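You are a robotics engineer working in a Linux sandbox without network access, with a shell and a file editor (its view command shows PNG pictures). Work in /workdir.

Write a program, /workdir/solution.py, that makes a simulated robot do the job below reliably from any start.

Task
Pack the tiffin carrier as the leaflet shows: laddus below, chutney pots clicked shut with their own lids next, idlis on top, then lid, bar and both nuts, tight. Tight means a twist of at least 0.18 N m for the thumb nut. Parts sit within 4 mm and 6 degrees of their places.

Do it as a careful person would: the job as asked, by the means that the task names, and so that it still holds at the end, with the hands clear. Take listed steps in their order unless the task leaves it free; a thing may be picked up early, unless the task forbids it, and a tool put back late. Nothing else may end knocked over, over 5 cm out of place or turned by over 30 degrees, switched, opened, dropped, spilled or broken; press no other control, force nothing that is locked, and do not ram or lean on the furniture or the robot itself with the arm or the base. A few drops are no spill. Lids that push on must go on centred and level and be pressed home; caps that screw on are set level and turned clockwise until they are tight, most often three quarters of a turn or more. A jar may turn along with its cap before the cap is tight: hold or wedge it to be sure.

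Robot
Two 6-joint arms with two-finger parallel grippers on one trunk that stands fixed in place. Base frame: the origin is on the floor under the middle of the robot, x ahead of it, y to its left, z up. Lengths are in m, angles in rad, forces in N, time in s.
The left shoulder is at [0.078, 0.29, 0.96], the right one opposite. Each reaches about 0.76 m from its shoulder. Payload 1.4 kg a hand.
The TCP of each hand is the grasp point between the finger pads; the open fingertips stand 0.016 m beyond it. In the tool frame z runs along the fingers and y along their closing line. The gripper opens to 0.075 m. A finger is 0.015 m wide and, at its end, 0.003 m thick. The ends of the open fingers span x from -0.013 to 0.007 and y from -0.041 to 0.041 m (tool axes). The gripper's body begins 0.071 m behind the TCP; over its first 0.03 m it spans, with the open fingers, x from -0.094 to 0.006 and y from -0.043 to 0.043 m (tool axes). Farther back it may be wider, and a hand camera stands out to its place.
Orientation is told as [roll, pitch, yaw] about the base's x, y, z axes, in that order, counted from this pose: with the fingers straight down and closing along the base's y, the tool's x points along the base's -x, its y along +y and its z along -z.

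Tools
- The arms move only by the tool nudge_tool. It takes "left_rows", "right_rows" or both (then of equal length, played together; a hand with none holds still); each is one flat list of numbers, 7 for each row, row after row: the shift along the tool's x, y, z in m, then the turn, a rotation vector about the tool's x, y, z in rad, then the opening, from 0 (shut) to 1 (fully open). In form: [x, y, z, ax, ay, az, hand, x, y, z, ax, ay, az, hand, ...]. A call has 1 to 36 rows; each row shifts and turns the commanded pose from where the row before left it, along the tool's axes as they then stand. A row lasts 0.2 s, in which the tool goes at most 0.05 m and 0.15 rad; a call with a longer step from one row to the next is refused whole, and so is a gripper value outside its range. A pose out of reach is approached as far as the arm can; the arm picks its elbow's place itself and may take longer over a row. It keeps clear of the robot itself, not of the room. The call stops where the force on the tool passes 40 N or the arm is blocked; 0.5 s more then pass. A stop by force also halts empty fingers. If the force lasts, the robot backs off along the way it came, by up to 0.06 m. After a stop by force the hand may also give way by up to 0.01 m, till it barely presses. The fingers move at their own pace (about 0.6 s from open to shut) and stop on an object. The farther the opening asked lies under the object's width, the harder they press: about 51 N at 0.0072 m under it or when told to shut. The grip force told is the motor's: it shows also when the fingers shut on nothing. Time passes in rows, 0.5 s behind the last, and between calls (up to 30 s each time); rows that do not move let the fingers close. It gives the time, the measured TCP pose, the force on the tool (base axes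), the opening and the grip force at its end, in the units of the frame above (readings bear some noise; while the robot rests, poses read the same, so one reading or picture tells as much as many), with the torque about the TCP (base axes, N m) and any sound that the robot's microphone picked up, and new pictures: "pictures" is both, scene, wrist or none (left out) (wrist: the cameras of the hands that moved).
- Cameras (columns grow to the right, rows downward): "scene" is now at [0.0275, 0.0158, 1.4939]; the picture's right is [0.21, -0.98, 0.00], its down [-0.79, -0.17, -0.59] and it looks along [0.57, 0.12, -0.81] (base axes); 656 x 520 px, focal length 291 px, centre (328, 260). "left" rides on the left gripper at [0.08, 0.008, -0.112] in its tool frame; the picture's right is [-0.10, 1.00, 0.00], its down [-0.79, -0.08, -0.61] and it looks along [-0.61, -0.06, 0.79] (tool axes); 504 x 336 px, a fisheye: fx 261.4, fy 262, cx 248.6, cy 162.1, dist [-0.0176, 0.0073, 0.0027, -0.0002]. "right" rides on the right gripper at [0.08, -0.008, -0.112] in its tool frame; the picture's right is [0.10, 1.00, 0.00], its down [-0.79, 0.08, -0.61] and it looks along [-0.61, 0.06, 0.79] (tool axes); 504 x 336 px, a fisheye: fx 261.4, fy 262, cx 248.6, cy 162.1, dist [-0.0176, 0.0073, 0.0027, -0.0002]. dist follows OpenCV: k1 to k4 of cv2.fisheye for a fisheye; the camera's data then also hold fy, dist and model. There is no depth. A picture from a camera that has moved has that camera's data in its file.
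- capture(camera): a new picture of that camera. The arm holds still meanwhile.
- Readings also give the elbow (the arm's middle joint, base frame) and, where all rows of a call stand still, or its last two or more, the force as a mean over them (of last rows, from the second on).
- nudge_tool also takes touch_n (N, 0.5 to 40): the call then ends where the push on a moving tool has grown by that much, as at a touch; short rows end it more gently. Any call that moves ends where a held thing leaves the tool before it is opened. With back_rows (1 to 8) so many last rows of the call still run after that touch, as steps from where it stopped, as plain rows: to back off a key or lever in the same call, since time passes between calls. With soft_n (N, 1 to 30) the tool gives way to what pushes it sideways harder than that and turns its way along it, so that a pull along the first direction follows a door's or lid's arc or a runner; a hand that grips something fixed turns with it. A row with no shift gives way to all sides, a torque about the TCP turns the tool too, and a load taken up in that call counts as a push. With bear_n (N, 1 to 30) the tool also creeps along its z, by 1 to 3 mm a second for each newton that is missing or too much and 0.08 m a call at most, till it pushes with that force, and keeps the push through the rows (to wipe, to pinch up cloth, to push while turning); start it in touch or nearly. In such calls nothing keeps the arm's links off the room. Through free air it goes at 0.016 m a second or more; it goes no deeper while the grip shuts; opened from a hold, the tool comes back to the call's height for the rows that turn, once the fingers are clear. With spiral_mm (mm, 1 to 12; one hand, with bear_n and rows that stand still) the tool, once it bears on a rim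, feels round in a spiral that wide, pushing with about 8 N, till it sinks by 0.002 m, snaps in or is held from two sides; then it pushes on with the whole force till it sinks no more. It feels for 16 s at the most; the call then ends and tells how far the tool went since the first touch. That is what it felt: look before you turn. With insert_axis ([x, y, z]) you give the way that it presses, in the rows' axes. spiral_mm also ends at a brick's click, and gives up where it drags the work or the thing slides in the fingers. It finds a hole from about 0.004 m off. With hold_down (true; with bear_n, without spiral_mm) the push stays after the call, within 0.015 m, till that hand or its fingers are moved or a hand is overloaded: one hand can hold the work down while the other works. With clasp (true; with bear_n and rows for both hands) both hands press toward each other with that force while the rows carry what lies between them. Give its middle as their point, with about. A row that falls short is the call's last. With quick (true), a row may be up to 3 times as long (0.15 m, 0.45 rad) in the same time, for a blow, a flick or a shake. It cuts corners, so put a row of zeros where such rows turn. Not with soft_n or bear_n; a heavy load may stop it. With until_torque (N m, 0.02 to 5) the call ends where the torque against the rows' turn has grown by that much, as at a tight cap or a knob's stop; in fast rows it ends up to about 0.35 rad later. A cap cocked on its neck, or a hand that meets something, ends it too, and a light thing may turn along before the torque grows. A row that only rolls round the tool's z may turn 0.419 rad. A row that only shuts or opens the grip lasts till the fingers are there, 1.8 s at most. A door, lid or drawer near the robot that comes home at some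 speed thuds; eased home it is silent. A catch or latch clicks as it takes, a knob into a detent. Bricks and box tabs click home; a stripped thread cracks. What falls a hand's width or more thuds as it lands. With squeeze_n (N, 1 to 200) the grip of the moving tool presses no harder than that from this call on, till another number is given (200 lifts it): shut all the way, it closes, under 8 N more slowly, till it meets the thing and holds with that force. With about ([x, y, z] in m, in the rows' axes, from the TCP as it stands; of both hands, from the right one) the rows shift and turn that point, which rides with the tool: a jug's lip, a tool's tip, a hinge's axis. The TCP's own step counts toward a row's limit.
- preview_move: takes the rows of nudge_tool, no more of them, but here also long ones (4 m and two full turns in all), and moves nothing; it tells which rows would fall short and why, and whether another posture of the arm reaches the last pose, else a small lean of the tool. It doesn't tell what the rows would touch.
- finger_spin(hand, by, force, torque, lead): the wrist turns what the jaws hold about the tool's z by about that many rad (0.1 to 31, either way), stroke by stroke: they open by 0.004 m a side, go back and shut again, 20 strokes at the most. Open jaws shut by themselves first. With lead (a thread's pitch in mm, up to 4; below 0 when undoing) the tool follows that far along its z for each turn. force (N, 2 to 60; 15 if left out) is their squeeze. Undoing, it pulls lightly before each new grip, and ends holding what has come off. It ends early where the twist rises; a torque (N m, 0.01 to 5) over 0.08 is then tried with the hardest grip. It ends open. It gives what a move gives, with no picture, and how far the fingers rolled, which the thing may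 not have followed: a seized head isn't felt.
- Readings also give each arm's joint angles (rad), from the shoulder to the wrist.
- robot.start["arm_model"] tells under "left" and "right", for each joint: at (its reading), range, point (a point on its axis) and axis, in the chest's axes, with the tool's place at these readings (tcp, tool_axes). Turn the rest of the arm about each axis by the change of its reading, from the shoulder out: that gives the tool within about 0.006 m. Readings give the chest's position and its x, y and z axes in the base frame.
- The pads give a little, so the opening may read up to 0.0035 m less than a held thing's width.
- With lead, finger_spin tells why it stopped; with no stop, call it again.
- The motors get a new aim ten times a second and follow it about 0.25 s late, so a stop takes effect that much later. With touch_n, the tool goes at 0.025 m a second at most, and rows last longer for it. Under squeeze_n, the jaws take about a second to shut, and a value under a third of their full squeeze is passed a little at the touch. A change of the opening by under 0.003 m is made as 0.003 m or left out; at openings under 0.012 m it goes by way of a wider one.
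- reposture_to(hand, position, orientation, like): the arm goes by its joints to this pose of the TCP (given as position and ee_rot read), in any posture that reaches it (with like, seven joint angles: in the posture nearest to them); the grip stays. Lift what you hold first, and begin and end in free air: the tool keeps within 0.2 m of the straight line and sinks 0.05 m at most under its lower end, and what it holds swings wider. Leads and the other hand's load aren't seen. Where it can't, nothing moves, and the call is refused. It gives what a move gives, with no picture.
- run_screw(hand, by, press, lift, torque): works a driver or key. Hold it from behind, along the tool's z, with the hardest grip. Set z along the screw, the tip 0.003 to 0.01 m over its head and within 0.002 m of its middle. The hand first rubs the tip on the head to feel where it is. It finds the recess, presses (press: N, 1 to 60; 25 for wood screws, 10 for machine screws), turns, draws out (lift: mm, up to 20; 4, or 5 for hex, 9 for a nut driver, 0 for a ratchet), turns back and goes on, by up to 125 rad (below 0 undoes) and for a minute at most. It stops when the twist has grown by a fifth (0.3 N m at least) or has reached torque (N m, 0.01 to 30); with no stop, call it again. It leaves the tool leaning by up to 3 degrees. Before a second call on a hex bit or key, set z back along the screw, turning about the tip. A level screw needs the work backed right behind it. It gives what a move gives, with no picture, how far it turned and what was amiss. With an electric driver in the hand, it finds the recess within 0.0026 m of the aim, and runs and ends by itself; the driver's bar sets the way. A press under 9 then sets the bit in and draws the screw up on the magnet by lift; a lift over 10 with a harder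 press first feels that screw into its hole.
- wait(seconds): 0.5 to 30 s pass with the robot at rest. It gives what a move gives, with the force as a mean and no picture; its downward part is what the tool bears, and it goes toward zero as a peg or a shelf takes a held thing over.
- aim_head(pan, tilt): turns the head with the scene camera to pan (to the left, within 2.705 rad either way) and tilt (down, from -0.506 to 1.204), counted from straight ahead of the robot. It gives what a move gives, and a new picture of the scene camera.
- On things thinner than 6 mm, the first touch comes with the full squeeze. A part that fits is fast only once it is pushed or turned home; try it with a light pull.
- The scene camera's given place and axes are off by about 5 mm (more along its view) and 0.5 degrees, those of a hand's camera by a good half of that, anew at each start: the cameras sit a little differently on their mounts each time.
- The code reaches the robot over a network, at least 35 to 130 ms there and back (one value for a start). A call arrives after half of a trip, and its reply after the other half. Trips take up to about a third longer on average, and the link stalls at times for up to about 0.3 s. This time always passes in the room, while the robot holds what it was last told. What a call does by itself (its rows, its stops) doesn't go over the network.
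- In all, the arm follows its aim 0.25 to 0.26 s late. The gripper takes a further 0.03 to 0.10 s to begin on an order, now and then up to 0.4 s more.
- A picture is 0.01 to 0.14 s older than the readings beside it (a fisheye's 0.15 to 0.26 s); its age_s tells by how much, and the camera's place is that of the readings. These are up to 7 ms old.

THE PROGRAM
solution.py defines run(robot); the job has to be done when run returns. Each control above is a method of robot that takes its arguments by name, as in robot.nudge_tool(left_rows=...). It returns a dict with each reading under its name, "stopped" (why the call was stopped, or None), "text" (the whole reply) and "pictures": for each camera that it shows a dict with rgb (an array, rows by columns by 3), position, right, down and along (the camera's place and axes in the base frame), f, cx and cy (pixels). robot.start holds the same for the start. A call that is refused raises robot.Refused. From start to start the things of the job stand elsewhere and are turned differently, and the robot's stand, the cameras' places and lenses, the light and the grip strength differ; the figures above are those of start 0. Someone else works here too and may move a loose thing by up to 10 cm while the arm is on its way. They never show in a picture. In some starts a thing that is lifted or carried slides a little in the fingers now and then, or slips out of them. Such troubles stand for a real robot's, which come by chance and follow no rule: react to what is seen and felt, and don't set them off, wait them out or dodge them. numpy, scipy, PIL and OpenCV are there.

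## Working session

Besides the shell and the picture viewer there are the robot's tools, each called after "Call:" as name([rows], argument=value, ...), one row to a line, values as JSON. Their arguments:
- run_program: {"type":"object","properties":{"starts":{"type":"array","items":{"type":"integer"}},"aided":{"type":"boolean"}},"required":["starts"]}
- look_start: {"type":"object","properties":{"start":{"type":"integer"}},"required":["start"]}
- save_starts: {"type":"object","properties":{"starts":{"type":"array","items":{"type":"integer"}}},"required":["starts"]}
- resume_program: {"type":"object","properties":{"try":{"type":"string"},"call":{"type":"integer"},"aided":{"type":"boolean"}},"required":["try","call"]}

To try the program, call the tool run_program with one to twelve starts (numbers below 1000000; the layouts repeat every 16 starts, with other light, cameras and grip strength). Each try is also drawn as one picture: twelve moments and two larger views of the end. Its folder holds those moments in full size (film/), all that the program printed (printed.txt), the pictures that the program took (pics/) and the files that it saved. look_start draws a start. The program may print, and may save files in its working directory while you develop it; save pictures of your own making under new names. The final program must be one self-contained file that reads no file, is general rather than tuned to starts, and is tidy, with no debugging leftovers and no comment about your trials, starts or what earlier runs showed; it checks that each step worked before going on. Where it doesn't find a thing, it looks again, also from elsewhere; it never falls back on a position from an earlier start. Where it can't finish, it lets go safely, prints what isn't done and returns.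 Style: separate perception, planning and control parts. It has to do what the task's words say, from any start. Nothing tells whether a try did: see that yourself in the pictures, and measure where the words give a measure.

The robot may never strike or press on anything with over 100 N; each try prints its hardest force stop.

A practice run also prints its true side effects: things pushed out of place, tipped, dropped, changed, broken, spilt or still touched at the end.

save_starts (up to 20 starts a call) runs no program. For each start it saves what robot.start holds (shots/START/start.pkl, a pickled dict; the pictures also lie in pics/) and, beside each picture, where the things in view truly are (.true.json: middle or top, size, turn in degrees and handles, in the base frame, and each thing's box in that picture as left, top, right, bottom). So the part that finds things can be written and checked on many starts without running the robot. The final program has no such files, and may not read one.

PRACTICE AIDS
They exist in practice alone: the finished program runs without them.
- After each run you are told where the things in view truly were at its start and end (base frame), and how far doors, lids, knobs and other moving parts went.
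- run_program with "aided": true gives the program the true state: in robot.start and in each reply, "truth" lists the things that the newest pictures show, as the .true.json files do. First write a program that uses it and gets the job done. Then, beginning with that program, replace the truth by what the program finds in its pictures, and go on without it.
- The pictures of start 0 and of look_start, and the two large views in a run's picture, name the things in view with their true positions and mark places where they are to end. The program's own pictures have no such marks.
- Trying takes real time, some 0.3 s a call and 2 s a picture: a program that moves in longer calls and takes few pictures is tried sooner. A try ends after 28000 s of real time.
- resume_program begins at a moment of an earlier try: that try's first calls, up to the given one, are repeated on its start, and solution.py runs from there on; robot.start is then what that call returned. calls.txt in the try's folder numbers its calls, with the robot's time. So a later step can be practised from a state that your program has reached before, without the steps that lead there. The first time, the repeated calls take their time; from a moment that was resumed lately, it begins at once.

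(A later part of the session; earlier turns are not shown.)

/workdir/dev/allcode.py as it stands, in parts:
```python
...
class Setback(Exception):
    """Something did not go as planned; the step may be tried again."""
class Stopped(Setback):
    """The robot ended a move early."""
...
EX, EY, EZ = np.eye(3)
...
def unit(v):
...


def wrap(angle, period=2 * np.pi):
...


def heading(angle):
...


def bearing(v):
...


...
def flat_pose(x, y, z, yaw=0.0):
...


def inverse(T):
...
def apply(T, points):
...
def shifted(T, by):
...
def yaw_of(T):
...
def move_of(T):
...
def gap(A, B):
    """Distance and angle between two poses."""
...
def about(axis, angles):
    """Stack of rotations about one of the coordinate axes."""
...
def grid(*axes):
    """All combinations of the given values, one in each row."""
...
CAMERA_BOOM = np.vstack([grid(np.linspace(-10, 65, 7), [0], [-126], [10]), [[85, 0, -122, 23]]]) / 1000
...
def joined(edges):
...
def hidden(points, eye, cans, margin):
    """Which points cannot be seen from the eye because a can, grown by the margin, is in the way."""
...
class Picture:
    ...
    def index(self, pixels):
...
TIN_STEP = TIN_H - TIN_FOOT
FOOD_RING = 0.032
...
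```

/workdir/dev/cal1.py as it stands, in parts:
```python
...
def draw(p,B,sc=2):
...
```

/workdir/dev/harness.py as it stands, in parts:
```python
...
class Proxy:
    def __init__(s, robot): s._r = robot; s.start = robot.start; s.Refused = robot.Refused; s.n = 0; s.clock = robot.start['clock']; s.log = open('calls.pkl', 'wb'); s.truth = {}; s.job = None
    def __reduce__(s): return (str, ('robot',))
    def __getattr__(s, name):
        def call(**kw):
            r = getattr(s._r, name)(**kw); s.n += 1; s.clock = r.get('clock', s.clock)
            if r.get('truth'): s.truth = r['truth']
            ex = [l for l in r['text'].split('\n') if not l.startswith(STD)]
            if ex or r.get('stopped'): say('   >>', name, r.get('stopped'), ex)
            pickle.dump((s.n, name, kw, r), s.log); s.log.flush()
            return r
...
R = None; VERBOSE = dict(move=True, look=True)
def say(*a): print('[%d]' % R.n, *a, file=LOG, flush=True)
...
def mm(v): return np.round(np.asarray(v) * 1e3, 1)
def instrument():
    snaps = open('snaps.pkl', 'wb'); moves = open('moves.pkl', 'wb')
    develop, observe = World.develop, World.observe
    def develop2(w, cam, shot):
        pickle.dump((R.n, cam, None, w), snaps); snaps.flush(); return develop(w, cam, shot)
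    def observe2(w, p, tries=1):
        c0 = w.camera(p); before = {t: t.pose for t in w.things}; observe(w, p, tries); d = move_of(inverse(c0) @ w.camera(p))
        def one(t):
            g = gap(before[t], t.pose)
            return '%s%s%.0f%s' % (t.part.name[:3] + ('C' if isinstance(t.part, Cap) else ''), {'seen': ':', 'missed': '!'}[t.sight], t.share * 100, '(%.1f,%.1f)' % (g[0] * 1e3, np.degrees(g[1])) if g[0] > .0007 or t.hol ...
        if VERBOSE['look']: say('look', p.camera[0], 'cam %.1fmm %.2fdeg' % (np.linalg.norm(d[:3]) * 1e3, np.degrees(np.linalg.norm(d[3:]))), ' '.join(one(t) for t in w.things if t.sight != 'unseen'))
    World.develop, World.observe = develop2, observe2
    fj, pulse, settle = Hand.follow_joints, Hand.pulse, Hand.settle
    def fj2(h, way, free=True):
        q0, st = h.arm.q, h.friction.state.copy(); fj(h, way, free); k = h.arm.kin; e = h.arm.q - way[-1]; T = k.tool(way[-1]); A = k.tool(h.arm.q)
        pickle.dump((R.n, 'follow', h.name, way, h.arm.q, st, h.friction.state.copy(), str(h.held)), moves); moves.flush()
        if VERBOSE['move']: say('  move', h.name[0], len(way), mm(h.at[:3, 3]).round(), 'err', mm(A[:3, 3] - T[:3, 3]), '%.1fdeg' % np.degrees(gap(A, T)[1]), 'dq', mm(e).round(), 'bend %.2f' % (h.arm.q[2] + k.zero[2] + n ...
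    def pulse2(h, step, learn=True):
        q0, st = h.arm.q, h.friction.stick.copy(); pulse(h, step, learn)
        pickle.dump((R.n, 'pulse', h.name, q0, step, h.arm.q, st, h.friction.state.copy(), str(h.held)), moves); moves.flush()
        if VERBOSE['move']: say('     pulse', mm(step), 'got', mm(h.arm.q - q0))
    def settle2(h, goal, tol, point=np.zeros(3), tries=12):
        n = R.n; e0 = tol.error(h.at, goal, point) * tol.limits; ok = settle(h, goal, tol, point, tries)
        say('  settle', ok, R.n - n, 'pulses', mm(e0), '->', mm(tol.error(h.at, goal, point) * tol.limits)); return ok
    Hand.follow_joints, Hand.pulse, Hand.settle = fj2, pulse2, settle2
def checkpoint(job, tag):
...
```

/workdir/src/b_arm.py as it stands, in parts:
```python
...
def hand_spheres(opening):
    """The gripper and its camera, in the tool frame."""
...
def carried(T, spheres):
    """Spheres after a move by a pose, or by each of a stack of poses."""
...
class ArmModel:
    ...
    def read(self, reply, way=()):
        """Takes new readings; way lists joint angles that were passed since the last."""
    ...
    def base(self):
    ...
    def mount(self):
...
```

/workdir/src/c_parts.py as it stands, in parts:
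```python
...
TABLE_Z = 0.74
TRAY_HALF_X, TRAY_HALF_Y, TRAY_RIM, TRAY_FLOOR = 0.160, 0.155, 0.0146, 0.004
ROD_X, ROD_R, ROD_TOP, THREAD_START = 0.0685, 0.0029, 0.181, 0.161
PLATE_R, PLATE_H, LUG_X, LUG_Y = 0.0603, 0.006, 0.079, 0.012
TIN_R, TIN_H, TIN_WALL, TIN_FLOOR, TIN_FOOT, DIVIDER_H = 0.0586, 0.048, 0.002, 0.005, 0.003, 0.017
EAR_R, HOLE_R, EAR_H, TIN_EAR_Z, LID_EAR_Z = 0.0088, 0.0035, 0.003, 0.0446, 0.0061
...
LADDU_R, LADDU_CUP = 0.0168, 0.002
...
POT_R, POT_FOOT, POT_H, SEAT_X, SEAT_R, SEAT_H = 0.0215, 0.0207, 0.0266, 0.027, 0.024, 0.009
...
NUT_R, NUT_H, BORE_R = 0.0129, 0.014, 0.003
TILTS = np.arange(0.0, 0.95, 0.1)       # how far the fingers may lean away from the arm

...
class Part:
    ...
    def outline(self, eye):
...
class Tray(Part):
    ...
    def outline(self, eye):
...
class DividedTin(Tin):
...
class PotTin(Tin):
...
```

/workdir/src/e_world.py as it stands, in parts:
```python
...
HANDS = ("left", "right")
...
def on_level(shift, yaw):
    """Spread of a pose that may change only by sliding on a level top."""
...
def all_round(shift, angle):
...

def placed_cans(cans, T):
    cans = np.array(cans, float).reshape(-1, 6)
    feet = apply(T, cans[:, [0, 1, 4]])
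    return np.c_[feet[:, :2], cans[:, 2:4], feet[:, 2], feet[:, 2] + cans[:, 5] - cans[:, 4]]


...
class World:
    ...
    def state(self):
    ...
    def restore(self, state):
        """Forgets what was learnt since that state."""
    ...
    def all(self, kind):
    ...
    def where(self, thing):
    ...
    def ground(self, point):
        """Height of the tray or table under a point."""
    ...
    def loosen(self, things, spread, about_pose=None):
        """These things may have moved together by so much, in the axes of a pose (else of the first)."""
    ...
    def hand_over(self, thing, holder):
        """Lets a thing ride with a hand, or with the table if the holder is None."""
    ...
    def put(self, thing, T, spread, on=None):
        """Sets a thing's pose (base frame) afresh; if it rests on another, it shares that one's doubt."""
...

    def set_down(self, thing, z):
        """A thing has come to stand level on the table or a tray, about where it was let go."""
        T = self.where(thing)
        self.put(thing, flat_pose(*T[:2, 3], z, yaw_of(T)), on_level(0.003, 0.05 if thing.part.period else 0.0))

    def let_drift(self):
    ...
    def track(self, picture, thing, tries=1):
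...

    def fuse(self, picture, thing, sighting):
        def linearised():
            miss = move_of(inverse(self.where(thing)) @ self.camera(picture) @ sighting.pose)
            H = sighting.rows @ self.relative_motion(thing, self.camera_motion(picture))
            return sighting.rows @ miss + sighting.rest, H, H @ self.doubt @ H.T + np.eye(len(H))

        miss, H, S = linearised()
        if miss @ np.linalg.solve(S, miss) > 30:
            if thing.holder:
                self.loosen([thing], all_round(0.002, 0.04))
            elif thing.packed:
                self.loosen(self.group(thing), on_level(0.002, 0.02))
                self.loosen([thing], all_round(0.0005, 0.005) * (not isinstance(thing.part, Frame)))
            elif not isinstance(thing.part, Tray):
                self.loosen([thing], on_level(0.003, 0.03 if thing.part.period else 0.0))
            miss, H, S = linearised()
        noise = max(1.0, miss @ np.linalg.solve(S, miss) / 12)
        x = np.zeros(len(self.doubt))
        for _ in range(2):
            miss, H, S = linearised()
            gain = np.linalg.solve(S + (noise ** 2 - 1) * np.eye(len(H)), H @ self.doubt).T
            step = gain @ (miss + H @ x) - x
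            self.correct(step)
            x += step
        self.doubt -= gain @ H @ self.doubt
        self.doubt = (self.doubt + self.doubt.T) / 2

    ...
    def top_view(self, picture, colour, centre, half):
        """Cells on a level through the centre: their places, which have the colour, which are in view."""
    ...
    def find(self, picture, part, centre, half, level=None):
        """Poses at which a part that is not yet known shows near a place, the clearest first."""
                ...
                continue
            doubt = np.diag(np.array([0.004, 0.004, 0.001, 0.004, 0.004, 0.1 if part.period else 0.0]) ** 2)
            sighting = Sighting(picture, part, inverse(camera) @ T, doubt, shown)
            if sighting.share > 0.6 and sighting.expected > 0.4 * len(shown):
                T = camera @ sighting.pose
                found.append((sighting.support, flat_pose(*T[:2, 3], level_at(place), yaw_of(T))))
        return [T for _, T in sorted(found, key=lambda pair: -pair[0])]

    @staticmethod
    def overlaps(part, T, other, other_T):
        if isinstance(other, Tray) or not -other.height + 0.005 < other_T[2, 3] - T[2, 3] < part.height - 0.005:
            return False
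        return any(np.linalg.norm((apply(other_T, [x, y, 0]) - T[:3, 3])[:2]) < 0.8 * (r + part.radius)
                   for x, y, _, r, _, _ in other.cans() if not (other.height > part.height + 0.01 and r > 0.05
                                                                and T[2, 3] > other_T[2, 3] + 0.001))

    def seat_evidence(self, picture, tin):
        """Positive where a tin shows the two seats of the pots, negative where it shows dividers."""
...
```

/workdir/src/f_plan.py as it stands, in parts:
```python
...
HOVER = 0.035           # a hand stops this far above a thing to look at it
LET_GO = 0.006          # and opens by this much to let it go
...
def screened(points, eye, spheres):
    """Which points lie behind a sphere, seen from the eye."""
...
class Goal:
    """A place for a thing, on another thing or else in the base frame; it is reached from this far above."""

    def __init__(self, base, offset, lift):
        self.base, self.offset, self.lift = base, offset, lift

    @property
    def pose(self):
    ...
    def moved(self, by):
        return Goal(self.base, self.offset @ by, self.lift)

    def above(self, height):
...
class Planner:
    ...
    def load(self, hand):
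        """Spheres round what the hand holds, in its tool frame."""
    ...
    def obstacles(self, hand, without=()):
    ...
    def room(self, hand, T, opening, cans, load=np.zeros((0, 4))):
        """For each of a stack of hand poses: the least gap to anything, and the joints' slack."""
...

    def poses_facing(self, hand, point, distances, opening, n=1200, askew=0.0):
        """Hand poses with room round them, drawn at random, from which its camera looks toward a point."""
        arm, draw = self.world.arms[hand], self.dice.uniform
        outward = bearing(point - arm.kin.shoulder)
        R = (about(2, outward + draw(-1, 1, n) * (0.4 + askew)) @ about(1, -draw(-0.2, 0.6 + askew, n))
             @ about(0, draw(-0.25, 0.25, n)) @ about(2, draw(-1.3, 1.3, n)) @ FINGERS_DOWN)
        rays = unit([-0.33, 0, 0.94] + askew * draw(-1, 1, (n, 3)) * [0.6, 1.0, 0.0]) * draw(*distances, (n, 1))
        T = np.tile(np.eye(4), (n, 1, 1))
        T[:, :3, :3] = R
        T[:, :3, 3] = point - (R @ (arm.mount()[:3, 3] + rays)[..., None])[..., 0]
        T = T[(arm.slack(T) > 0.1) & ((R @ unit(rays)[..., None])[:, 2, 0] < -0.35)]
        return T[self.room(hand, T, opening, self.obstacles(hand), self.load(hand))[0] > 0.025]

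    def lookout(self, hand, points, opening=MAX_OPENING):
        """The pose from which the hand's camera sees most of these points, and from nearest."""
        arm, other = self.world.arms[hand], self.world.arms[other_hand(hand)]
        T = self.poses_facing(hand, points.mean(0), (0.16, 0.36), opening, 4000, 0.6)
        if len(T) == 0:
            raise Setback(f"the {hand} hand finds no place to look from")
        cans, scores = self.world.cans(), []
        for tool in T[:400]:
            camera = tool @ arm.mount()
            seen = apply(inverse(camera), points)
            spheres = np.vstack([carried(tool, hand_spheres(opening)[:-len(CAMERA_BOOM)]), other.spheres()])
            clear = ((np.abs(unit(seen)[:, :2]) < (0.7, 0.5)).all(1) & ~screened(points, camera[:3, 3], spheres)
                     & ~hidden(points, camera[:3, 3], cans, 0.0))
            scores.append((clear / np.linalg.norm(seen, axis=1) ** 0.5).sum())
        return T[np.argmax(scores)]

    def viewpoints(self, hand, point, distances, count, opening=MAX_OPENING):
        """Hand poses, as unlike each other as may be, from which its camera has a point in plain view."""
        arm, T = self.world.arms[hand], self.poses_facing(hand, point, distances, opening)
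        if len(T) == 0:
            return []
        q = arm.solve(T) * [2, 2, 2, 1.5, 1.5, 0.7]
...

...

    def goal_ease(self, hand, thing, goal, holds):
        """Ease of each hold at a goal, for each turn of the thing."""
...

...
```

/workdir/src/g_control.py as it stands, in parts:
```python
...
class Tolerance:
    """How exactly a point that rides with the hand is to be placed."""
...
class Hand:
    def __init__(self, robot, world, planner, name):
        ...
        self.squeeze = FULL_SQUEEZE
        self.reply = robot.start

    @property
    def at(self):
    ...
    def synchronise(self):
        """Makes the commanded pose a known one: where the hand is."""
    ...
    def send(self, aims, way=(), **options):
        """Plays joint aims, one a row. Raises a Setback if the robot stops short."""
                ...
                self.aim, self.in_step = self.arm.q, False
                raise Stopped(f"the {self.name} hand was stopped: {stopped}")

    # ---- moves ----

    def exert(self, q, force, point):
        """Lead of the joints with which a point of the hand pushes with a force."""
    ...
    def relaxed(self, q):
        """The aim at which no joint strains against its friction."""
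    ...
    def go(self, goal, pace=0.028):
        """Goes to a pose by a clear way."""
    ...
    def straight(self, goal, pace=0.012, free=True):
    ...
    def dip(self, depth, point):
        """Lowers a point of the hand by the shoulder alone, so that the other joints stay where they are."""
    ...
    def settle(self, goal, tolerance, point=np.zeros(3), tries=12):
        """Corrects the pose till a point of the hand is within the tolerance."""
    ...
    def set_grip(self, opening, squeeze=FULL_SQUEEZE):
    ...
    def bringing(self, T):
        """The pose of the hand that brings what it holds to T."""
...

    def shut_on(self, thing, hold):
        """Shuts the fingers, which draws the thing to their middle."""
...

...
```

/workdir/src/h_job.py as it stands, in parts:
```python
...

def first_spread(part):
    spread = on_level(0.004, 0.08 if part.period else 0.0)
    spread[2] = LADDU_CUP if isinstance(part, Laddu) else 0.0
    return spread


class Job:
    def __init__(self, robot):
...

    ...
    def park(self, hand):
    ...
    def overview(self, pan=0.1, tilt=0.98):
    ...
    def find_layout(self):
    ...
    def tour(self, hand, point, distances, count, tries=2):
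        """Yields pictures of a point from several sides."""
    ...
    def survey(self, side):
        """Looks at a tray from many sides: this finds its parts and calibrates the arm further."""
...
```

```bash
cd /workdir && python3 - <<'EOF'
s=open('src/c_parts.py').read()
s=s.replace("0.0603, 0.006","0.0603, 0.0075")
s=s.replace("TILTS = np.arange","TIN_STEP, FOOD_RING = 0.045, 0.032\nTILTS = np.arange")
open('src/c_parts.py','w').write(s)

s=open('src/e_world.py').read()
s=s.replace('''    def fuse(self, picture, thing, sighting):''','''    def regain(self, picture, thing, spread, about_pose=None):
        """Looks for a thing in a wider range round where it should be."""
        before = self.state()
        self.loosen(self.group(thing), spread, about_pose)
        self.track(picture, thing, 8)
        if thing.sight != "seen":
            self.restore(before)

    def fuse(self, picture, thing, sighting):''')
s=s.replace('''    @staticmethod
    def overlaps(''','''    def refind(self, picture, thing, half=0.13, centre=None):
        """Looks for a thing that may have been moved; what is packed with it moves along."""
        group, old = self.group(thing), thing.pose
        for member in group:
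            member.lost = True
        found = self.find(picture, thing.part, old[:3, 3] if centre is None else centre, half,
                          old[2, 3] if thing.packed else None)
        for member in group:
            member.lost = False
        if found:
            new = min(found[0] @ thing.part.turns(), key=lambda T: gap(T, old)[1])
            if thing.packed:
                for member in group:
                    member.pose = new @ inverse(old) @ member.pose
                self.loosen(group, first_spread(thing.part))
            else:
                self.put(thing, new, first_spread(thing.part))
            self.track(picture, thing)
        return bool(found)

    @staticmethod
    def overlaps(''')
s=s.replace('''def placed_cans(''','''def first_spread(part):
    spread = on_level(0.004, 0.08 if part.period else 0.0)
    spread[2] = LADDU_CUP if isinstance(part, Laddu) else 0.0
    return spread


def placed_cans(''')
s=s.replace('''    def set_down(self, thing, z):
        """A thing has come to stand level on the table or a tray, about where it was let go."""
        T = self.where(thing)
        self.put(thing, flat_pose(*T[:2, 3], z, yaw_of(T)), on_level(0.003, 0.05 if thing.part.period else 0.0))
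''','''    def set_down(self, thing):
        """A thing has come to stand level on the table or a tray, about under where it left the hand."""
        T = self.where(thing)
        self.put(thing, flat_pose(*T[:2, 3], self.ground(T[:3, 3]), yaw_of(T)), first_spread(thing.part))
''')
open('src/e_world.py','w').write(s)

s=open('src/h_job.py').read()
a=s.index("def first_spread"); b=s.index("class Job:")
s=s[:a]+s[b:]
s=s.replace("class Job:","class Surveyor:")
open('src/h_job.py','w').write(s)

s=open('src/f_plan.py').read()
a=s.index("    def lookout("); b=s.index("    def viewpoints(")
s=s[:a]+'''    def clearest(self, hand, T, things, opening):
        """Of a stack of hand poses, the one with room round it from which most of these things show."""
        world, arm = self.world, self.world.arms[hand]
        gaps, slack = self.room(hand, T, opening, self.obstacles(hand), self.load(hand))
        held = [thing for thing in world.things if thing.holder == hand]

        def shown(tool):
            camera, count = tool @ arm.mount(), 0
            spheres = carried(tool, hand_spheres(opening)[:-len(CAMERA_BOOM)])
            cans = np.vstack([world.cans(held)] + [placed_cans(thing.part.cans(), tool @ thing.pose) for thing in held])
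            for thing in things:
                points = apply(thing.pose, joined(thing.part.outline(apply(inverse(thing.pose), camera[:3, 3])))[0])
                count += ((np.abs(unit(apply(inverse(camera), points))[:, :2]) < (0.75, 0.55)).all(1)
                          & ~screened(points, camera[:3, 3], spheres) & ~hidden(points, camera[:3, 3], cans, -0.0007)).sum()
            return count

        return max(T[(gaps > 0.012) & (slack > 0.05)], key=shown, default=None)

'''+s[b:]
s=s.replace("def poses_facing(self, hand, point, distances, opening, n=1200, askew=0.0):","def poses_facing(self, hand, point, distances, opening, n=1200):")
s=s.replace("outward + draw(-1, 1, n) * (0.4 + askew)) @ about(1, -draw(-0.2, 0.6 + askew, n))","outward + draw(-0.4, 0.4, n)) @ about(1, -draw(-0.2, 0.6, n))")
s=s.replace("unit([-0.33, 0, 0.94] + askew * draw(-1, 1, (n, 3)) * [0.6, 1.0, 0.0]) * draw(*distances, (n, 1))","unit([-0.33, 0, 0.94]) * draw(*distances, (n, 1))")
s=s.replace('''    def __init__(self, base, offset, lift):
        self.base, self.offset, self.lift = base, offset, lift
''','''    def __init__(self, base, offset, lift, cost=0.0):
        self.base, self.offset, self.lift, self.cost = base, offset, lift, cost
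''').replace("return Goal(self.base, self.offset @ by, self.lift)","return Goal(self.base, self.offset @ by, self.lift, self.cost)")
a=s.index("    def goal_ease(")
s=s[:a]+'''    def goal_ease(self, hand, part, goal, holds, without=()):
        """Ease of each hold at a goal, for each turn of the part."""
        T = goal.pose @ part.turns()[:, None] @ holds
        return self.ease(hand, T, part.width + LET_GO, self.obstacles(hand, without), goal.lift) - goal.cost

    def best_hold(self, hand, things, goals):
        """The ease, the thing and the hold (in its frame) that suit the hand best for one of the goals."""
        part, choices = things[0].part, []
        holds, turns = part.holds(), part.turns()
        at_goal = np.max([self.goal_ease(hand, part, goal, holds, things).max(0) for goal in goals], 0)
        for thing in things:
            at_start = self.ease(hand, thing.pose @ turns[:, None] @ holds, part.width + part.spare,
                                 self.obstacles(hand, [thing]), HOVER)
            ease = -0.003 * np.logaddexp(-at_start.max(0) / 0.003, -at_goal / 0.003)
            best = ease.argmax()
            choices.append((ease[best], thing, turns[at_start[:, best].argmax()] @ holds[best]))
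        return max(choices, key=lambda choice: choice[0])

    def best_goal(self, hand, thing, goals):
        """The goal for a held thing, and its turn there, that suit the hand best."""
        ease = np.array([self.goal_ease(hand, thing.part, goal, inverse(thing.pose)[None])[:, 0] for goal in goals])
        i, j = np.unravel_index(ease.argmax(), ease.shape)
        return goals[i].moved(thing.part.turns()[j])
'''
open('src/f_plan.py','w').write(s)

s=open('src/g_control.py').read()
s=s.replace("""        self.reply = robot.start
""","""        self.reply = robot.start
        self.way_out = None         # height to which the hand must rise before it goes anywhere else
""")
s=s.replace('''                raise Stopped(f"the {self.name} hand was stopped: {stopped}")
''','''                raise Stopped(f"the {self.name} hand was stopped: {stopped}")
            if self.held and not self.grips(self.held.part):
                raise Setback(f"the {self.held} slipped out of the {self.name} hand")
''')
a=s.index("    def shut_on(")
s=s[:a]+'''    def grips(self, part):
        return max(part.width - 0.006, 0.4 * part.width) < self.width < part.width + 0.004

    def shut_on(self, thing, hold):
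        """Shuts the fingers, which draws the thing to their middle."""
        self.set_grip(0.0, thing.part.squeeze)
        if not self.grips(thing.part):
            raise Setback(f"the {self.name} hand did not get hold of the {thing}")
        self.world.hand_over(thing, self.name)
        thing.pose = shifted(thing.pose, -EY * (thing.pose @ hold)[1, 3])
        self.world.loosen([thing], np.array([0.0004, 0.001, 0.0004, 0.03, 0.015, 0.03]), self.at)

    def let_go(self):
        thing = self.held
        self.world.hand_over(thing, None)
        self.send([self.relaxed(self.arm.q)])
        self.set_grip(max(self.width, thing.part.width) + max(LET_GO, 0.5 * thing.part.spare), self.squeeze)

    def rise(self, height):
        self.straight(shifted(self.at, EZ * height))

    def come_out(self):
        """Rises from where the hand has reached into."""
        if not self.in_step:
            self.synchronise()
        if self.way_out is not None:
            self.rise(max(self.way_out - self.at[2, 3], 0.003))
            self.way_out = None

    def press(self, force, point):
        """Pushes down with a point of the hand, and eases off again."""
        q = self.arm.q
        leads = np.array([self.exert(q, -EZ * force * share, point) for share in (0.15, 0.3, 0.5, 0.7, 0.85, 1, 1, 1, 0.6, 0.3, 0)])
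        self.send(self.relaxed(q) + leads)
'''
open('src/g_control.py','w').write(s)
EOF
cat > src/i_steps.py <<'EOF'


# =====================================================================================
# Handling: picking things up, fitting them, and making good what goes wrong.
# =====================================================================================

FAIR = Tolerance(0.0009, 0.0012, 0.025, 0.02)
LOOSE = Tolerance(0.001, 0.0012, 0.04, 0.1)
CLOSE = Tolerance(0.0007, 0.0015, 0.025, 0.008)
SEARCH = [(0.0, 0.0), (0.0, 0.0), *(0.002 * heading(np.arange(4) * np.pi / 2)[:, :2]),
          *(0.0035 * heading((np.arange(4) + 0.5) * np.pi / 2)[:, :2])]


class Handler(Surveyor):
    def look(self, hand, tries=1):
        """Takes a picture; what is not where it should be is looked for near there."""
        world, picture = self.world, hand.look(tries)
        if hand.held and hand.held.sight == "missed":
            world.regain(picture, hand.held, all_round(0.003, 0.08), hand.at)
        for thing in world.things:
            if thing.sight == "missed" and not (thing.packed or thing.holder or isinstance(thing.part, Tray)):
                world.refind(picture, thing)
        return picture

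    def locate(self, hand, thing):
        """Looks round for a thing, first near where it was."""
        places = [(thing.pose[:3, 3], 4)] + [(other.pose[:3, 3], 3) for other in (self.trays[hand.name], self.frame)]
        for place, count in places:
            for picture in self.tour(hand, np.r_[place[:2], TABLE_Z + 0.02], (0.24, 0.36), count):
                if thing.sight == "seen" or self.world.refind(picture, thing, 0.2, place):
                    return
        raise Setback(f"the {thing} was not found")

    def confirm(self, hand, thing, place):
        """Makes sure that a thing still stands at this place."""
        self.look(hand)
        if thing.sight == "missed":
            hand.come_out()
            self.locate(hand, thing)
        distance, angle = gap(place, thing.pose)
        if thing.sight == "missed" or distance > 0.008 or thing.part.period and angle > 0.12:
            raise Setback(f"the {thing} has been moved")

    def pick(self, hand, thing, hold):
        part, place = thing.part, thing.pose
        hand.opening = part.width + part.spare
        hand.go(shifted(place @ hold, EZ * HOVER))
        self.confirm(hand, thing, place)
        hand.way_out = hand.at[2, 3]
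        hand.straight(shifted(thing.pose @ hold, EZ * 0.001))
        hand.settle(thing.pose @ hold, FAIR, tries=6)
        self.confirm(hand, thing, place)
        hand.shut_on(thing, hold)
        hand.come_out()
        self.look(hand, 2)

    def fetch(self, hand, things, goals):
        """Picks up one of these things, unless the hand has one; gives it and its goal."""
        if not hand.held:
            self.pick(hand, *self.planner.best_hold(hand.name, things, goals)[1:])
        return hand.held, self.planner.best_goal(hand.name, hand.held, goals)

    def recover(self, hand):
        """After a setback: gets the hand into the open, and finds again what it has lost."""
        thing = hand.held
        dropped = thing and not hand.grips(thing.part)
        if dropped:
            self.world.set_down(thing)
        elif not thing and hand.opening == 0:
            hand.set_grip(hand.width + 0.012, hand.squeeze)
        hand.come_out()
        if dropped:
            self.locate(hand, thing)

    def persist(self, step, *arguments, tries=5):
        """Does a step, and tries it again after setbacks."""
        for left in range(tries)[::-1]:
            try:
                return step(*arguments)
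            except Setback as setback:
                print(setback)
                if not left:
                    raise
                for hand in self.hands.values():
                    self.recover(hand)

    # ---- the carrier ----

    def carrier(self):
        return [thing for thing in self.world.things if thing.packed and not thing.covered]

    def height(self, thing, goal, points):
        """How high the highest of these points of a thing stands over its place at the goal."""
        return (apply(inverse(goal.pose) @ self.world.where(thing), points) - points)[..., 2].max()

    def approach(self, hand, goal):
        """Carries a thing to above its goal, by way of a pose from which the carrier shows."""
        hover = hand.bringing(goal.above(goal.lift))
        shifts = [r * heading(a) + z * EZ for r, z in ((0.05, 0.005), (0.08, 0.01)) for a in np.arange(12) * np.pi / 6]
        if hand.held.part.radius > 0.05:
            view = self.planner.clearest(hand.name, np.array([shifted(hover, by) for by in shifts]), self.carrier(), hand.width)
            if view is not None:
                hand.go(view, 0.02)
                self.look(hand, 2)
        hand.go(hand.bringing(goal.above(goal.lift)), 0.02)
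        self.look(hand, 2)
        hand.way_out = hand.at[2, 3]

    def enter(self, hand, goal, mouth, holes):
        """Brings the holes of a held part over the rods' tips, which it meets this high over its goal."""
        thing = hand.held
        point = apply(thing.pose, holes.mean(0))
        for x, y in SEARCH:
            aim = goal.moved(pose(p=[x, y, 0]))
            hand.straight(hand.bringing(aim.above(mouth + 0.004)))
            self.look(hand)
            hand.settle(hand.bringing(aim.above(mouth + 0.0035)), CLOSE, point)
            hand.dip(0.012, point)
            self.look(hand)
            if self.height(thing, goal, holes) < mouth - 0.004:
                return
            hand.dip(-0.012, point)
        raise Setback(f"the {thing} does not go onto the rods")

    def lower(self, hand, goal, tolerance, overshoot):
        """Takes a held thing straight down to its goal."""
        thing = hand.held
        hand.straight(hand.bringing(goal.above(0.007)), free=False)
        self.look(hand)
        hand.settle(hand.bringing(goal.above(0.005 if overshoot else 0.0)), tolerance, thing.pose[:3, 3], 8)
        if overshoot:
            hand.straight(hand.bringing(goal.above(-overshoot)), 0.004, free=False)

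    def leave(self, hand, T, spread, base):
        """Lets go of a thing, which comes to rest at about this pose on another, and looks at it."""
        thing = hand.held
        hand.let_go()
        self.world.put(thing, T, spread, base)
        thing.packed = True
        self.world.loosen(self.world.group(self.frame), on_level(0.0005, 0.004))
        hand.come_out()
        self.look(hand, 2)
EOF
cat > src/j_pack.py <<'EOF'


# =====================================================================================
# The steps of the leaflet.
# =====================================================================================

class Packer(Handler):
    def __init__(self, robot):
        super().__init__(robot)
        self.stack = []         # what has been threaded on the rods
        self.busy = None

    def use(self, name):
        """The hand for the next step; the other one makes way."""
        if self.busy and self.busy != name:
            self.park(self.hands[self.busy])
            self.world.loosen(self.world.group(self.frame), on_level(0.002, 0.01))
        self.busy = name
        return self.hands[name]

    def loose(self, kind, colour=None):
        return [thing for thing in self.world.all(kind) if not thing.packed and colour in (None, thing.part.colour)]

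    def look_round(self):
        self.find_layout()
        for side in HANDS[::-1]:
            self.survey(side)
        self.planner.unknown_top = TABLE_Z
        tins = sorted(self.world.all(Tin), key=lambda tin: -self.seat_votes.get(tin, 0.0))
        for tin in tins:
            tin.part = PotTin() if tin is tins[0] else DividedTin()

    def table_edge(self, y):
        """How far ahead the table begins."""
        world, picture = self.world, self.overview()
        first_tray = min(tray.pose[0, 3] for tray in self.trays.values()) - TRAY_HALF_X
        places, wood, free = world.top_view(picture, "wood", np.array([first_tray - 0.04, y, TABLE_Z]), 0.09)
        wooden = wood.sum(1) > 0.8 * free.sum(1) + 10
        return places[wooden.argmax(), 0, 0] + 0.01 if wooden.any() else first_tray

    def work_spot(self):
        """Where both arms reach over the frame."""
        y = max(apply(self.trays["right"].pose, [-0.13, TRAY_HALF_Y, 0])[1] + 0.085, -0.06)
        spot = np.array([max(self.table_edge(y) + 0.07, 0.27), y, TABLE_Z])
        return flat_pose(*spot, bearing(spot - self.world.arms["right"].kin.shoulder) - np.pi / 2)

    def place_frame(self):
        frame, world, goal = self.frame, self.world, Goal(None, self.work_spot(), 0.03)
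        for _ in range(4):
            distance, angle = min((gap(frame.pose @ T, goal.pose) for T in frame.part.turns()), key=lambda g: g[1])
            if distance < 0.015 and angle < 0.15 and not frame.holder:
                return
            hand = self.use(frame.holder or max(HANDS, key=lambda name: self.planner.best_hold(name, [frame], [goal])[0]))
            _, turned = self.fetch(hand, [frame], [goal])
            hand.go(hand.bringing(turned.above(goal.lift)), 0.016)
            self.look(hand, 2)
            hand.way_out = hand.at[2, 3] + 0.02
            hand.straight(hand.bringing(turned.above(0.008)))
            hand.straight(hand.bringing(turned.above(-0.002)), 0.004, free=False)
            hand.let_go()
            world.set_down(frame)
            hand.come_out()
            self.locate(hand, frame)
        raise Setback("the frame does not stay where it is put")

    def thread(self, name, kind):
        """Puts a tin, the lid or the bar on the rods, down onto what is there."""
        hand, things = self.use(name), self.loose(kind)
        part = things[0].part
        z = PLATE_H + TIN_STEP * min(len(self.stack), 3) + (LID_EAR_Z if kind is Bar else 0.0)
        mouth, holes = ROD_TOP - part.hole - z, grid([-ROD_X, ROD_X], [0], [part.hole])
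        thing, goal = self.fetch(hand, things, [Goal(self.frame, pose(p=EZ * z), mouth + 0.014)])
        self.approach(hand, goal)
        self.enter(hand, goal, mouth, holes)
        self.lower(hand, goal, FAIR, 0.003)
        for covered in self.carrier():
            covered.covered = not covered.part.period
        hand.way_out = max(hand.at[2, 3] + 0.03, TABLE_Z + ROD_TOP + 0.01)
        self.leave(hand, goal.pose, np.array([0.001, 0.001, 0.0015, 0.015, 0.015, 0.012]), self.frame)
        self.stack.append(thing)

    def add_food(self, kind):
        """Puts a laddu or an idli into the free quarter of the top tin that is hardest to reach."""
        hand, tin, things = self.use("right"), self.stack[-1], self.loose(kind)
        part = things[0].part
        taken = [apply(inverse(tin.pose), thing.pose[:3, 3]) for thing in self.world.all(kind) if thing.packed]
        places = [place for place in FOOD_RING * heading((np.arange(4) + 0.5) * np.pi / 2)
                  if not any((np.sign(place[:2]) == np.sign(other[:2])).all() for other in taken)]
        quarters = [[Goal(tin, pose(p=place + EZ * (TIN_FLOOR + drop)), TIN_H + 0.012, 0.5 * drop)
                     for drop in (0.001, 0.004, 0.007)] for place in places]
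        goals = min(quarters, key=lambda goals: self.planner.goal_ease(hand.name, part, goals[1], part.holds()).max())
        thing, goal = self.fetch(hand, things, goals)
        self.approach(hand, goal)
        self.lower(hand, goal, LOOSE, 0.0)
        rest = goal.base.pose @ pose(p=[*goal.offset[:2, 3], TIN_FLOOR])
        self.leave(hand, rest, np.array([0.003, 0.003, 0.001, 0.0, 0.0, 0.0]), tin)

    def add_pot(self, colour):
        hand, tin = self.use("right"), self.stack[-1]
        side = np.sign(tin.pose[1, 0]) * (1 if colour == "green" else -1)
        goals = [Goal(tin, pose(p=[side * SEAT_X, 0, TIN_FLOOR]), TIN_H + 0.012)]
        pot, goal = self.fetch(hand, self.loose(Pot, colour), goals)
        self.approach(hand, goal)
        self.lower(hand, goal, FAIR, 0.002)
        self.leave(hand, goal.pose, np.array([0.001, 0.001, 0.001, 0.01, 0.01, 0.0]), tin)

    def add_cap(self, colour):
        hand = self.use("right")
        pot = next(pot for pot in self.world.all(Pot) if pot.part.colour == colour)
        cap, goal = self.fetch(hand, self.loose(Cap, colour), [Goal(pot, pose(p=EZ * (POT_H - 0.003)), 0.035)])
        self.approach(hand, goal)
        self.lower(hand, goal, CLOSE, 0.003)
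        pot.covered = True
        self.leave(hand, goal.pose, np.array([0.001, 0.001, 0.002, 0.03, 0.03, 0.0]), pot)

    def steps(self):
        return ([("finding the parts", self.look_round), ("the frame", self.place_frame),
                 ("the first tin", self.thread, "left", DividedTin)]
                + [("a laddu", self.add_food, Laddu)] * 4
                + [("the pot tin", self.thread, "left", PotTin)]
                + [(f"the {colour} pot", self.add_pot, colour) for colour in ("green", "red")]
                + [(f"the {colour} pot's lid", self.add_cap, colour) for colour in ("green", "red")]
                + [("the top tin", self.thread, "left", DividedTin)]
                + [("an idli", self.add_food, Idli)] * 4
                + [("the lid", self.thread, "left", Lid), ("the bar", self.thread, "right", Bar)])
EOF
cat > dev/trial.py <<'EOF'
from harness import *
import harness
def show(job):
    for t in job.world.things: say('  ', t, mm(job.world.where(t)[:3, 3]), '%.1f' % np.degrees(yaw_of(t.pose)), '%.2f' % job.seat_votes.get(t, 0))
def rel(job, thing, goal): return mm(move_of(inverse(goal.pose) @ job.world.where(thing)))
def true_stack(job):
    T = harness.R.seen; f = [x for x in T if x['name'] == 'tiffin frame']
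    if not f: return ''
    F = flat_pose(*f[0]['centre'][:2], .74, np.radians(f[0]['yaw'])); out = ['frame %s %s|' % (mm(F[:2, 3]), f[0]['yaw'])]
    for x in T:
        p = apply(inverse(F), x['centre'])
        if np.hypot(*p[:2]) < .085 and x is not f[0]: out.append('%s(%.0f,%.0f,z%.0f%s%s)' % (x['name'].split()[-1], *(p[:2] * 1e3), (x['foot_top_z'][0] - .74) * 1e3, ',y%.0f' % wrap(x['yaw'] - f[0]['yaw'], 180) if x['size'][0] > .1 else '', ',t%s' % x['tilt'] if x['tilt'] else ''))
    return ' '.join(out)
def steps(job, tag, upto=99):
    if tag == 'surveyed': job.stack, job.busy, tag = [], None, 0; [setattr(h, 'way_out', None) for h in job.hands.values()]
    for i, (name, step, *args) in enumerate(job.steps()):
        if i > (-1 if tag is None else tag) and i <= upto:
            say('STEP', i, name); job.persist(step, *args); checkpoint(job, i); say('TRUE', true_stack(job))
    print(true_stack(job))
def s7(job, tag): steps(job, tag, 7)
def s11(job, tag): steps(job, tag, 11)
EOF
python3 - <<'EOF'
s=open('/workdir/dev/harness.py').read()
s=s.replace("s.truth = {};","s.truth = {}; s.seen = [];")
s=s.replace("if r.get('truth'): s.truth = r['truth']","if r.get('truth'): s.truth = s.seen = r['truth']")
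s=s.replace("    Hand.follow_joints, Hand.pulse","    allcode.print = tell\n    Hand.follow_joints, Hand.pulse")
open('/workdir/dev/harness.py','w').write(s)
EOF
cat /tmp/a.txt /tmp/b.txt; ./build.sh dev s11
```

```text
PLATE_H 6.0: 5.252/10.02/89 | 7.0: 4.942/7.96/89 | 8.0: 4.767/6.98/88
PLATE_R 59.8: 5.278/9.67/86 | 60.3: 5.252/10.02/89 | 60.8: 5.339/11.18/88
LUG_X 78.4: 5.315/10.45/87 | 79.6: 5.277/10.12/89
TIN_H 47.2: 5.148/7.08/80 | 48.0: 5.252/6.81/82 | 48.8: 5.913/8.86/82
TIN_R 58.3: 5.337/7.07/82 | 58.9: 5.459/7.57/81
TIN_EAR_Z 43.6: 5.207/6.98/82 | 45.6: 5.872/9.23/79
LID_EDGE 2.7: 5.612/14.24/78 | 3.7: 5.252/8.72/82 | 4.7: 5.212/7.86/81
```

Call:
run_program(starts=[0,1,6,11], aided=true)

```text
start 0: the program ran to its end; ended at 681 s after 337 calls; force stops 0; side effects: none; picture: runs/016_start0/film.png
truly, at the start (base frame, m): tiffin frame middle [0.545, 0.167, 0.831], turned -90.0 degrees; divided tin middle [0.475, 0.415, 0.768], turned -49.0 degrees; pot tin middle [0.625, 0.561, 0.768], turned -39.0 degrees; divided tin middle [0.627, 0.417, 0.768], turned -47.0 degrees; tiffin lid middle [0.473, 0.559, 0.753], turned -41.0 degrees; laddu middle [0.437, -0.033, 0.763], turned -95.0 degrees; idli middle [0.51, -0.04, 0.755], turned -95.0 degrees; laddu middle [0.431, -0.105, 0.763], turned -95.0 degrees; idli middle [0.503, -0.111, 0.755], turned -95.0 degrees; laddu middle [0.424, -0.176, 0.763], turned -95.0 degrees; idli middle [0.497, -0.183, 0.755], turned -95.0 degrees; laddu middle [0.418, -0.248, 0.763], turned -95.0 degrees; idli middle [0.49, -0.255, 0.755], turned -95.0 degrees; chutney pot middle [0.583, -0.046, 0.757], turned -95.0 degrees; chutney pot middle [0.563, -0.261, 0.757], turned -95.0 degrees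; carrying bar middle [0.65, -0.11, 0.772], turned -95.0 degrees
truly, at the end (base frame, m): tiffin frame middle [0.403, 0.103, 0.831], turned -45.0 degrees; divided tin middle [0.404, 0.103, 0.773], turned -45.0 degrees; pot tin middle [0.404, 0.102, 0.818], turned -45.0 degrees; divided tin middle [0.627, 0.417, 0.768], turned -47.0 degrees; tiffin lid middle [0.473, 0.559, 0.753], turned -41.0 degrees; idli middle [0.51, -0.04, 0.755], turned -95.0 degrees; idli middle [0.503, -0.111, 0.755], turned -95.0 degrees; idli middle [0.497, -0.183, 0.755], turned -95.0 degrees; idli middle [0.49, -0.255, 0.755], turned -95.0 degrees; chutney pot middle [0.385, 0.121, 0.813], turned -52.0 degrees; chutney pot middle [0.424, 0.083, 0.813], turned -157.0 degrees; carrying bar middle [0.65, -0.111, 0.772], turned -95.0 degrees; chutney pot lid middle [0.385, 0.121, 0.828], turned -55.0 degrees; chutney pot lid middle [0.424, 0.083, 0.828], turned -141.0 degrees; thumb nut middle [0.649, -0.226, 0.753], turned -95.0 degrees; thumb nut middle [0.626, -0.274, 0.753], turned -95.0 degrees
[318] the red pot lid has been moved
frame [403. 103.] -45.0| tin(1,1,z9,y0) tin(1,0,z54,y0) laddu(-23,19,z7,t37) laddu(22,22,z11,t9) laddu(24,-20,z14,t3) laddu(-21,-23,z11,t14) pot(-25,0,z60) pot(29,1,z60)
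calls 337 clock 680.9 real 776 cpu 43

start 1: the program ran to its end; ended at 671 s after 332 calls; force stops 0; side effects: none; picture: runs/016_start1/film.png
truly, at the start (base frame, m): tiffin frame middle [0.384, 0.082, 0.831], turned -9.0 degrees; divided tin middle [0.347, 0.379, 0.768], turned -43.0 degrees; pot tin middle [0.481, 0.54, 0.768], turned -33.0 degrees; divided tin middle [0.498, 0.397, 0.768], turned -41.0 degrees; tiffin lid middle [0.33, 0.522, 0.753], turned -35.0 degrees; laddu middle [0.273, -0.068, 0.763], turned -89.0 degrees; idli middle [0.346, -0.067, 0.755], turned -89.0 degrees; laddu middle [0.275, -0.14, 0.763], turned -89.0 degrees; idli middle [0.348, -0.139, 0.755], turned -89.0 degrees; laddu middle [0.276, -0.212, 0.763], turned -89.0 degrees; idli middle [0.349, -0.211, 0.755], turned -89.0 degrees; laddu middle [0.277, -0.284, 0.763], turned -89.0 degrees; idli middle [0.35, -0.283, 0.755], turned -89.0 degrees; chutney pot middle [0.419, -0.065, 0.757], turned -89.0 degrees; chutney pot middle [0.423, -0.281, 0.757], turned -89.0 degrees; carrying bar middle [0.493, -0.122, 0.772], turned -89.0 degrees
truly, at the end (base frame, m): tiffin frame middle [0.282, 0.07, 0.831], turned -31.0 degrees; divided tin middle [0.347, 0.379, 0.768], turned -43.0 degrees; pot tin middle [0.282, 0.071, 0.818], turned -30.0 degrees; divided tin middle [0.283, 0.071, 0.773], turned -31.0 degrees; tiffin lid middle [0.33, 0.522, 0.753], turned -35.0 degrees; idli middle [0.346, -0.067, 0.755], turned -89.0 degrees; idli middle [0.348, -0.139, 0.755], turned -89.0 degrees; idli middle [0.349, -0.211, 0.755], turned -89.0 degrees; chutney pot middle [0.258, 0.085, 0.813], turned 151.0 degrees; carrying bar middle [0.493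, -0.122, 0.772], turned -89.0 degrees; chutney pot lid middle [0.258, 0.085, 0.828], turned -13.0 degrees; chutney pot lid middle [0.305, 0.059, 0.828], turned -29.0 degrees; thumb nut middle [0.488, -0.287, 0.753], turned -89.0 degrees; purple parts tray middle [0.385, -0.174, 0.748], turned -89.0 degrees; purple parts tray middle [0.414, 0.459, 0.748], turned -83.0 degrees
frame [282.  70.] -31.0| tin(-1,1,z54,y1) tin(0,1,z9,y0) laddu(23,23,z13,t4) laddu(22,-19,z14,t2) laddu(-21,25,z14,t2) laddu(-22,-20,z14,t2) pot(-28,0,z60) pot(26,2,z60)
calls 332 clock 671.3 real 768 cpu 39

start 6: the program ran to its end; ended at 744 s after 348 calls; force stops 0; side effects: none; picture: runs/016_start6/film.png
truly, at the start (base frame, m): tiffin frame middle [0.538, -0.036, 0.831], turned 34.0 degrees; divided tin middle [0.464, 0.215, 0.768], turned -58.0 degrees; pot tin middle [0.634, 0.337, 0.768], turned -48.0 degrees; divided tin middle [0.615, 0.195, 0.768], turned -56.0 degrees; tiffin lid middle [0.484, 0.358, 0.753], turned -50.0 degrees; laddu middle [0.426, -0.229, 0.763], turned -86.0 degrees; idli middle [0.499, -0.223, 0.755], turned -86.0 degrees; laddu middle [0.431, -0.301, 0.763], turned -86.0 degrees; idli middle [0.504, -0.295, 0.755], turned -86.0 degrees; laddu middle [0.436, -0.372, 0.763], turned -86.0 degrees; idli middle [0.498, -0.353, 0.755], turned 90.0 degrees; laddu middle [0.441, -0.444, 0.763], turned -86.0 degrees; idli middle [0.514, -0.439, 0.755], turned -86.0 degrees; chutney pot middle [0.572, -0.218, 0.757], turned -86.0 degrees; chutney pot middle [0.587, -0.434, 0.757], turned -86.0 degrees; carrying bar middle [0.649, -0.271, 0.772], turned -86.0 degrees
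truly, at the end (base frame, m): tiffin frame middle [0.418, -0.05, 0.831], turned 121.0 degrees; divided tin middle [0.417, -0.05, 0.773], turned -59.0 degrees; pot tin middle [0.418, -0.05, 0.818], turned -59.0 degrees; divided tin middle [0.615, 0.195, 0.768], turned -56.0 degrees; tiffin lid middle [0.484, 0.358, 0.753], turned -50.0 degrees; idli middle [0.499, -0.223, 0.755], turned -86.0 degrees; idli middle [0.504, -0.295, 0.755], turned -86.0 degrees; idli middle [0.498, -0.353, 0.755], turned 90.0 degrees; chutney pot middle [0.404, -0.028, 0.813], turned -55.0 degrees; chutney pot middle [0.431, -0.074, 0.813], turned -174.0 degrees; carrying bar middle [0.649, -0.271, 0.772], turned -86.0 degrees; chutney pot lid middle [0.404, -0.028, 0.828], turned 4.0 degrees; chutney pot lid middle [0.431, -0.074, 0.828], turned 5.0 degrees; thumb nut middle [0.666, -0.385, 0.753], turned -86.0 degrees; purple parts tray middle [0.543, -0.329, 0.748], turned -86.0 degrees; purple parts tray middle [0.549, 0.276, 0.748], turned -98.0 degrees
[165] the right hand did not get hold of the laddu
frame [418. -50.] 121.0| tin(1,1,z9,y0) tin(0,0,z54,y0) laddu(23,22,z14,t3) laddu(-23,-21,z13,t6) laddu(23,-21,z10,t14) pot(26,1,z60) pot(-27,1,z60) lid(26,1,z82)
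calls 348 clock 743.5 real 790 cpu 47

start 11: the program ran to its end; ended at 688 s after 336 calls; force stops 0; side effects: none; picture: runs/016_start11/film.png
truly, at the start (base frame, m): tiffin frame middle [0.441, 0.14, 0.831], turned -127.0 degrees; divided tin middle [0.396, 0.367, 0.768], turned -47.0 degrees; pot tin middle [0.54, 0.519, 0.768], turned -37.0 degrees; divided tin middle [0.547, 0.376, 0.768], turned -45.0 degrees; tiffin lid middle [0.388, 0.511, 0.753], turned -39.0 degrees; laddu middle [0.34, -0.062, 0.763], turned -91.0 degrees; idli middle [0.413, -0.064, 0.755], turned -91.0 degrees; laddu middle [0.339, -0.134, 0.763], turned -91.0 degrees; idli middle [0.392, -0.118, 0.755], turned -173.0 degrees; laddu middle [0.337, -0.206, 0.763], turned -91.0 degrees; idli middle [0.41, -0.208, 0.755], turned -91.0 degrees; laddu middle [0.335, -0.278, 0.763], turned -91.0 degrees; idli middle [0.408, -0.28, 0.755], turned -91.0 degrees; chutney pot middle [0.486, -0.066, 0.757], turned -91.0 degrees; chutney pot middle [0.481, -0.282, 0.757], turned -91.0 degrees; carrying bar middle [0.558, -0.125, 0.772], turned -91.0 degrees
truly, at the end (base frame, m): tiffin frame middle [0.319, 0.075, 0.831], turned 147.0 degrees; divided tin middle [0.319, 0.074, 0.773], turned -33.0 degrees; pot tin middle [0.319, 0.074, 0.818], turned -33.0 degrees; divided tin middle [0.547, 0.376, 0.768], turned -45.0 degrees; tiffin lid middle [0.388, 0.511, 0.753], turned -39.0 degrees; idli middle [0.413, -0.064, 0.755], turned -91.0 degrees; idli middle [0.392, -0.118, 0.755], turned -173.0 degrees; idli middle [0.408, -0.28, 0.755], turned -91.0 degrees; chutney pot middle [0.298, 0.09, 0.813], turned 131.0 degrees; carrying bar middle [0.558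, -0.125, 0.772], turned -91.0 degrees; chutney pot lid middle [0.298, 0.089, 0.828], turned -21.0 degrees; chutney pot lid middle [0.342, 0.06, 0.828], turned -43.0 degrees; thumb nut middle [0.545, -0.29, 0.753], turned -91.0 degrees; purple parts tray middle [0.448, -0.173, 0.748], turned -91.0 degrees; purple parts tray middle [0.468, 0.443, 0.748], turned -87.0 degrees; tiffin leaflet middle [0.775, 0.163, 0.873], turned -91.0 degrees
frame [319.  75.] 147.0| tin(-1,1,z9,y0) tin(-1,1,z54,y0) laddu(25,-23,z11,t12) laddu(22,24,z13,t5) laddu(-33,-17,z7,t72) laddu(-22,24,z13,t4) pot(26,-1,z60) pot(-27,0,z60)
calls 336 clock 687.9 real 782 cpu 39
```

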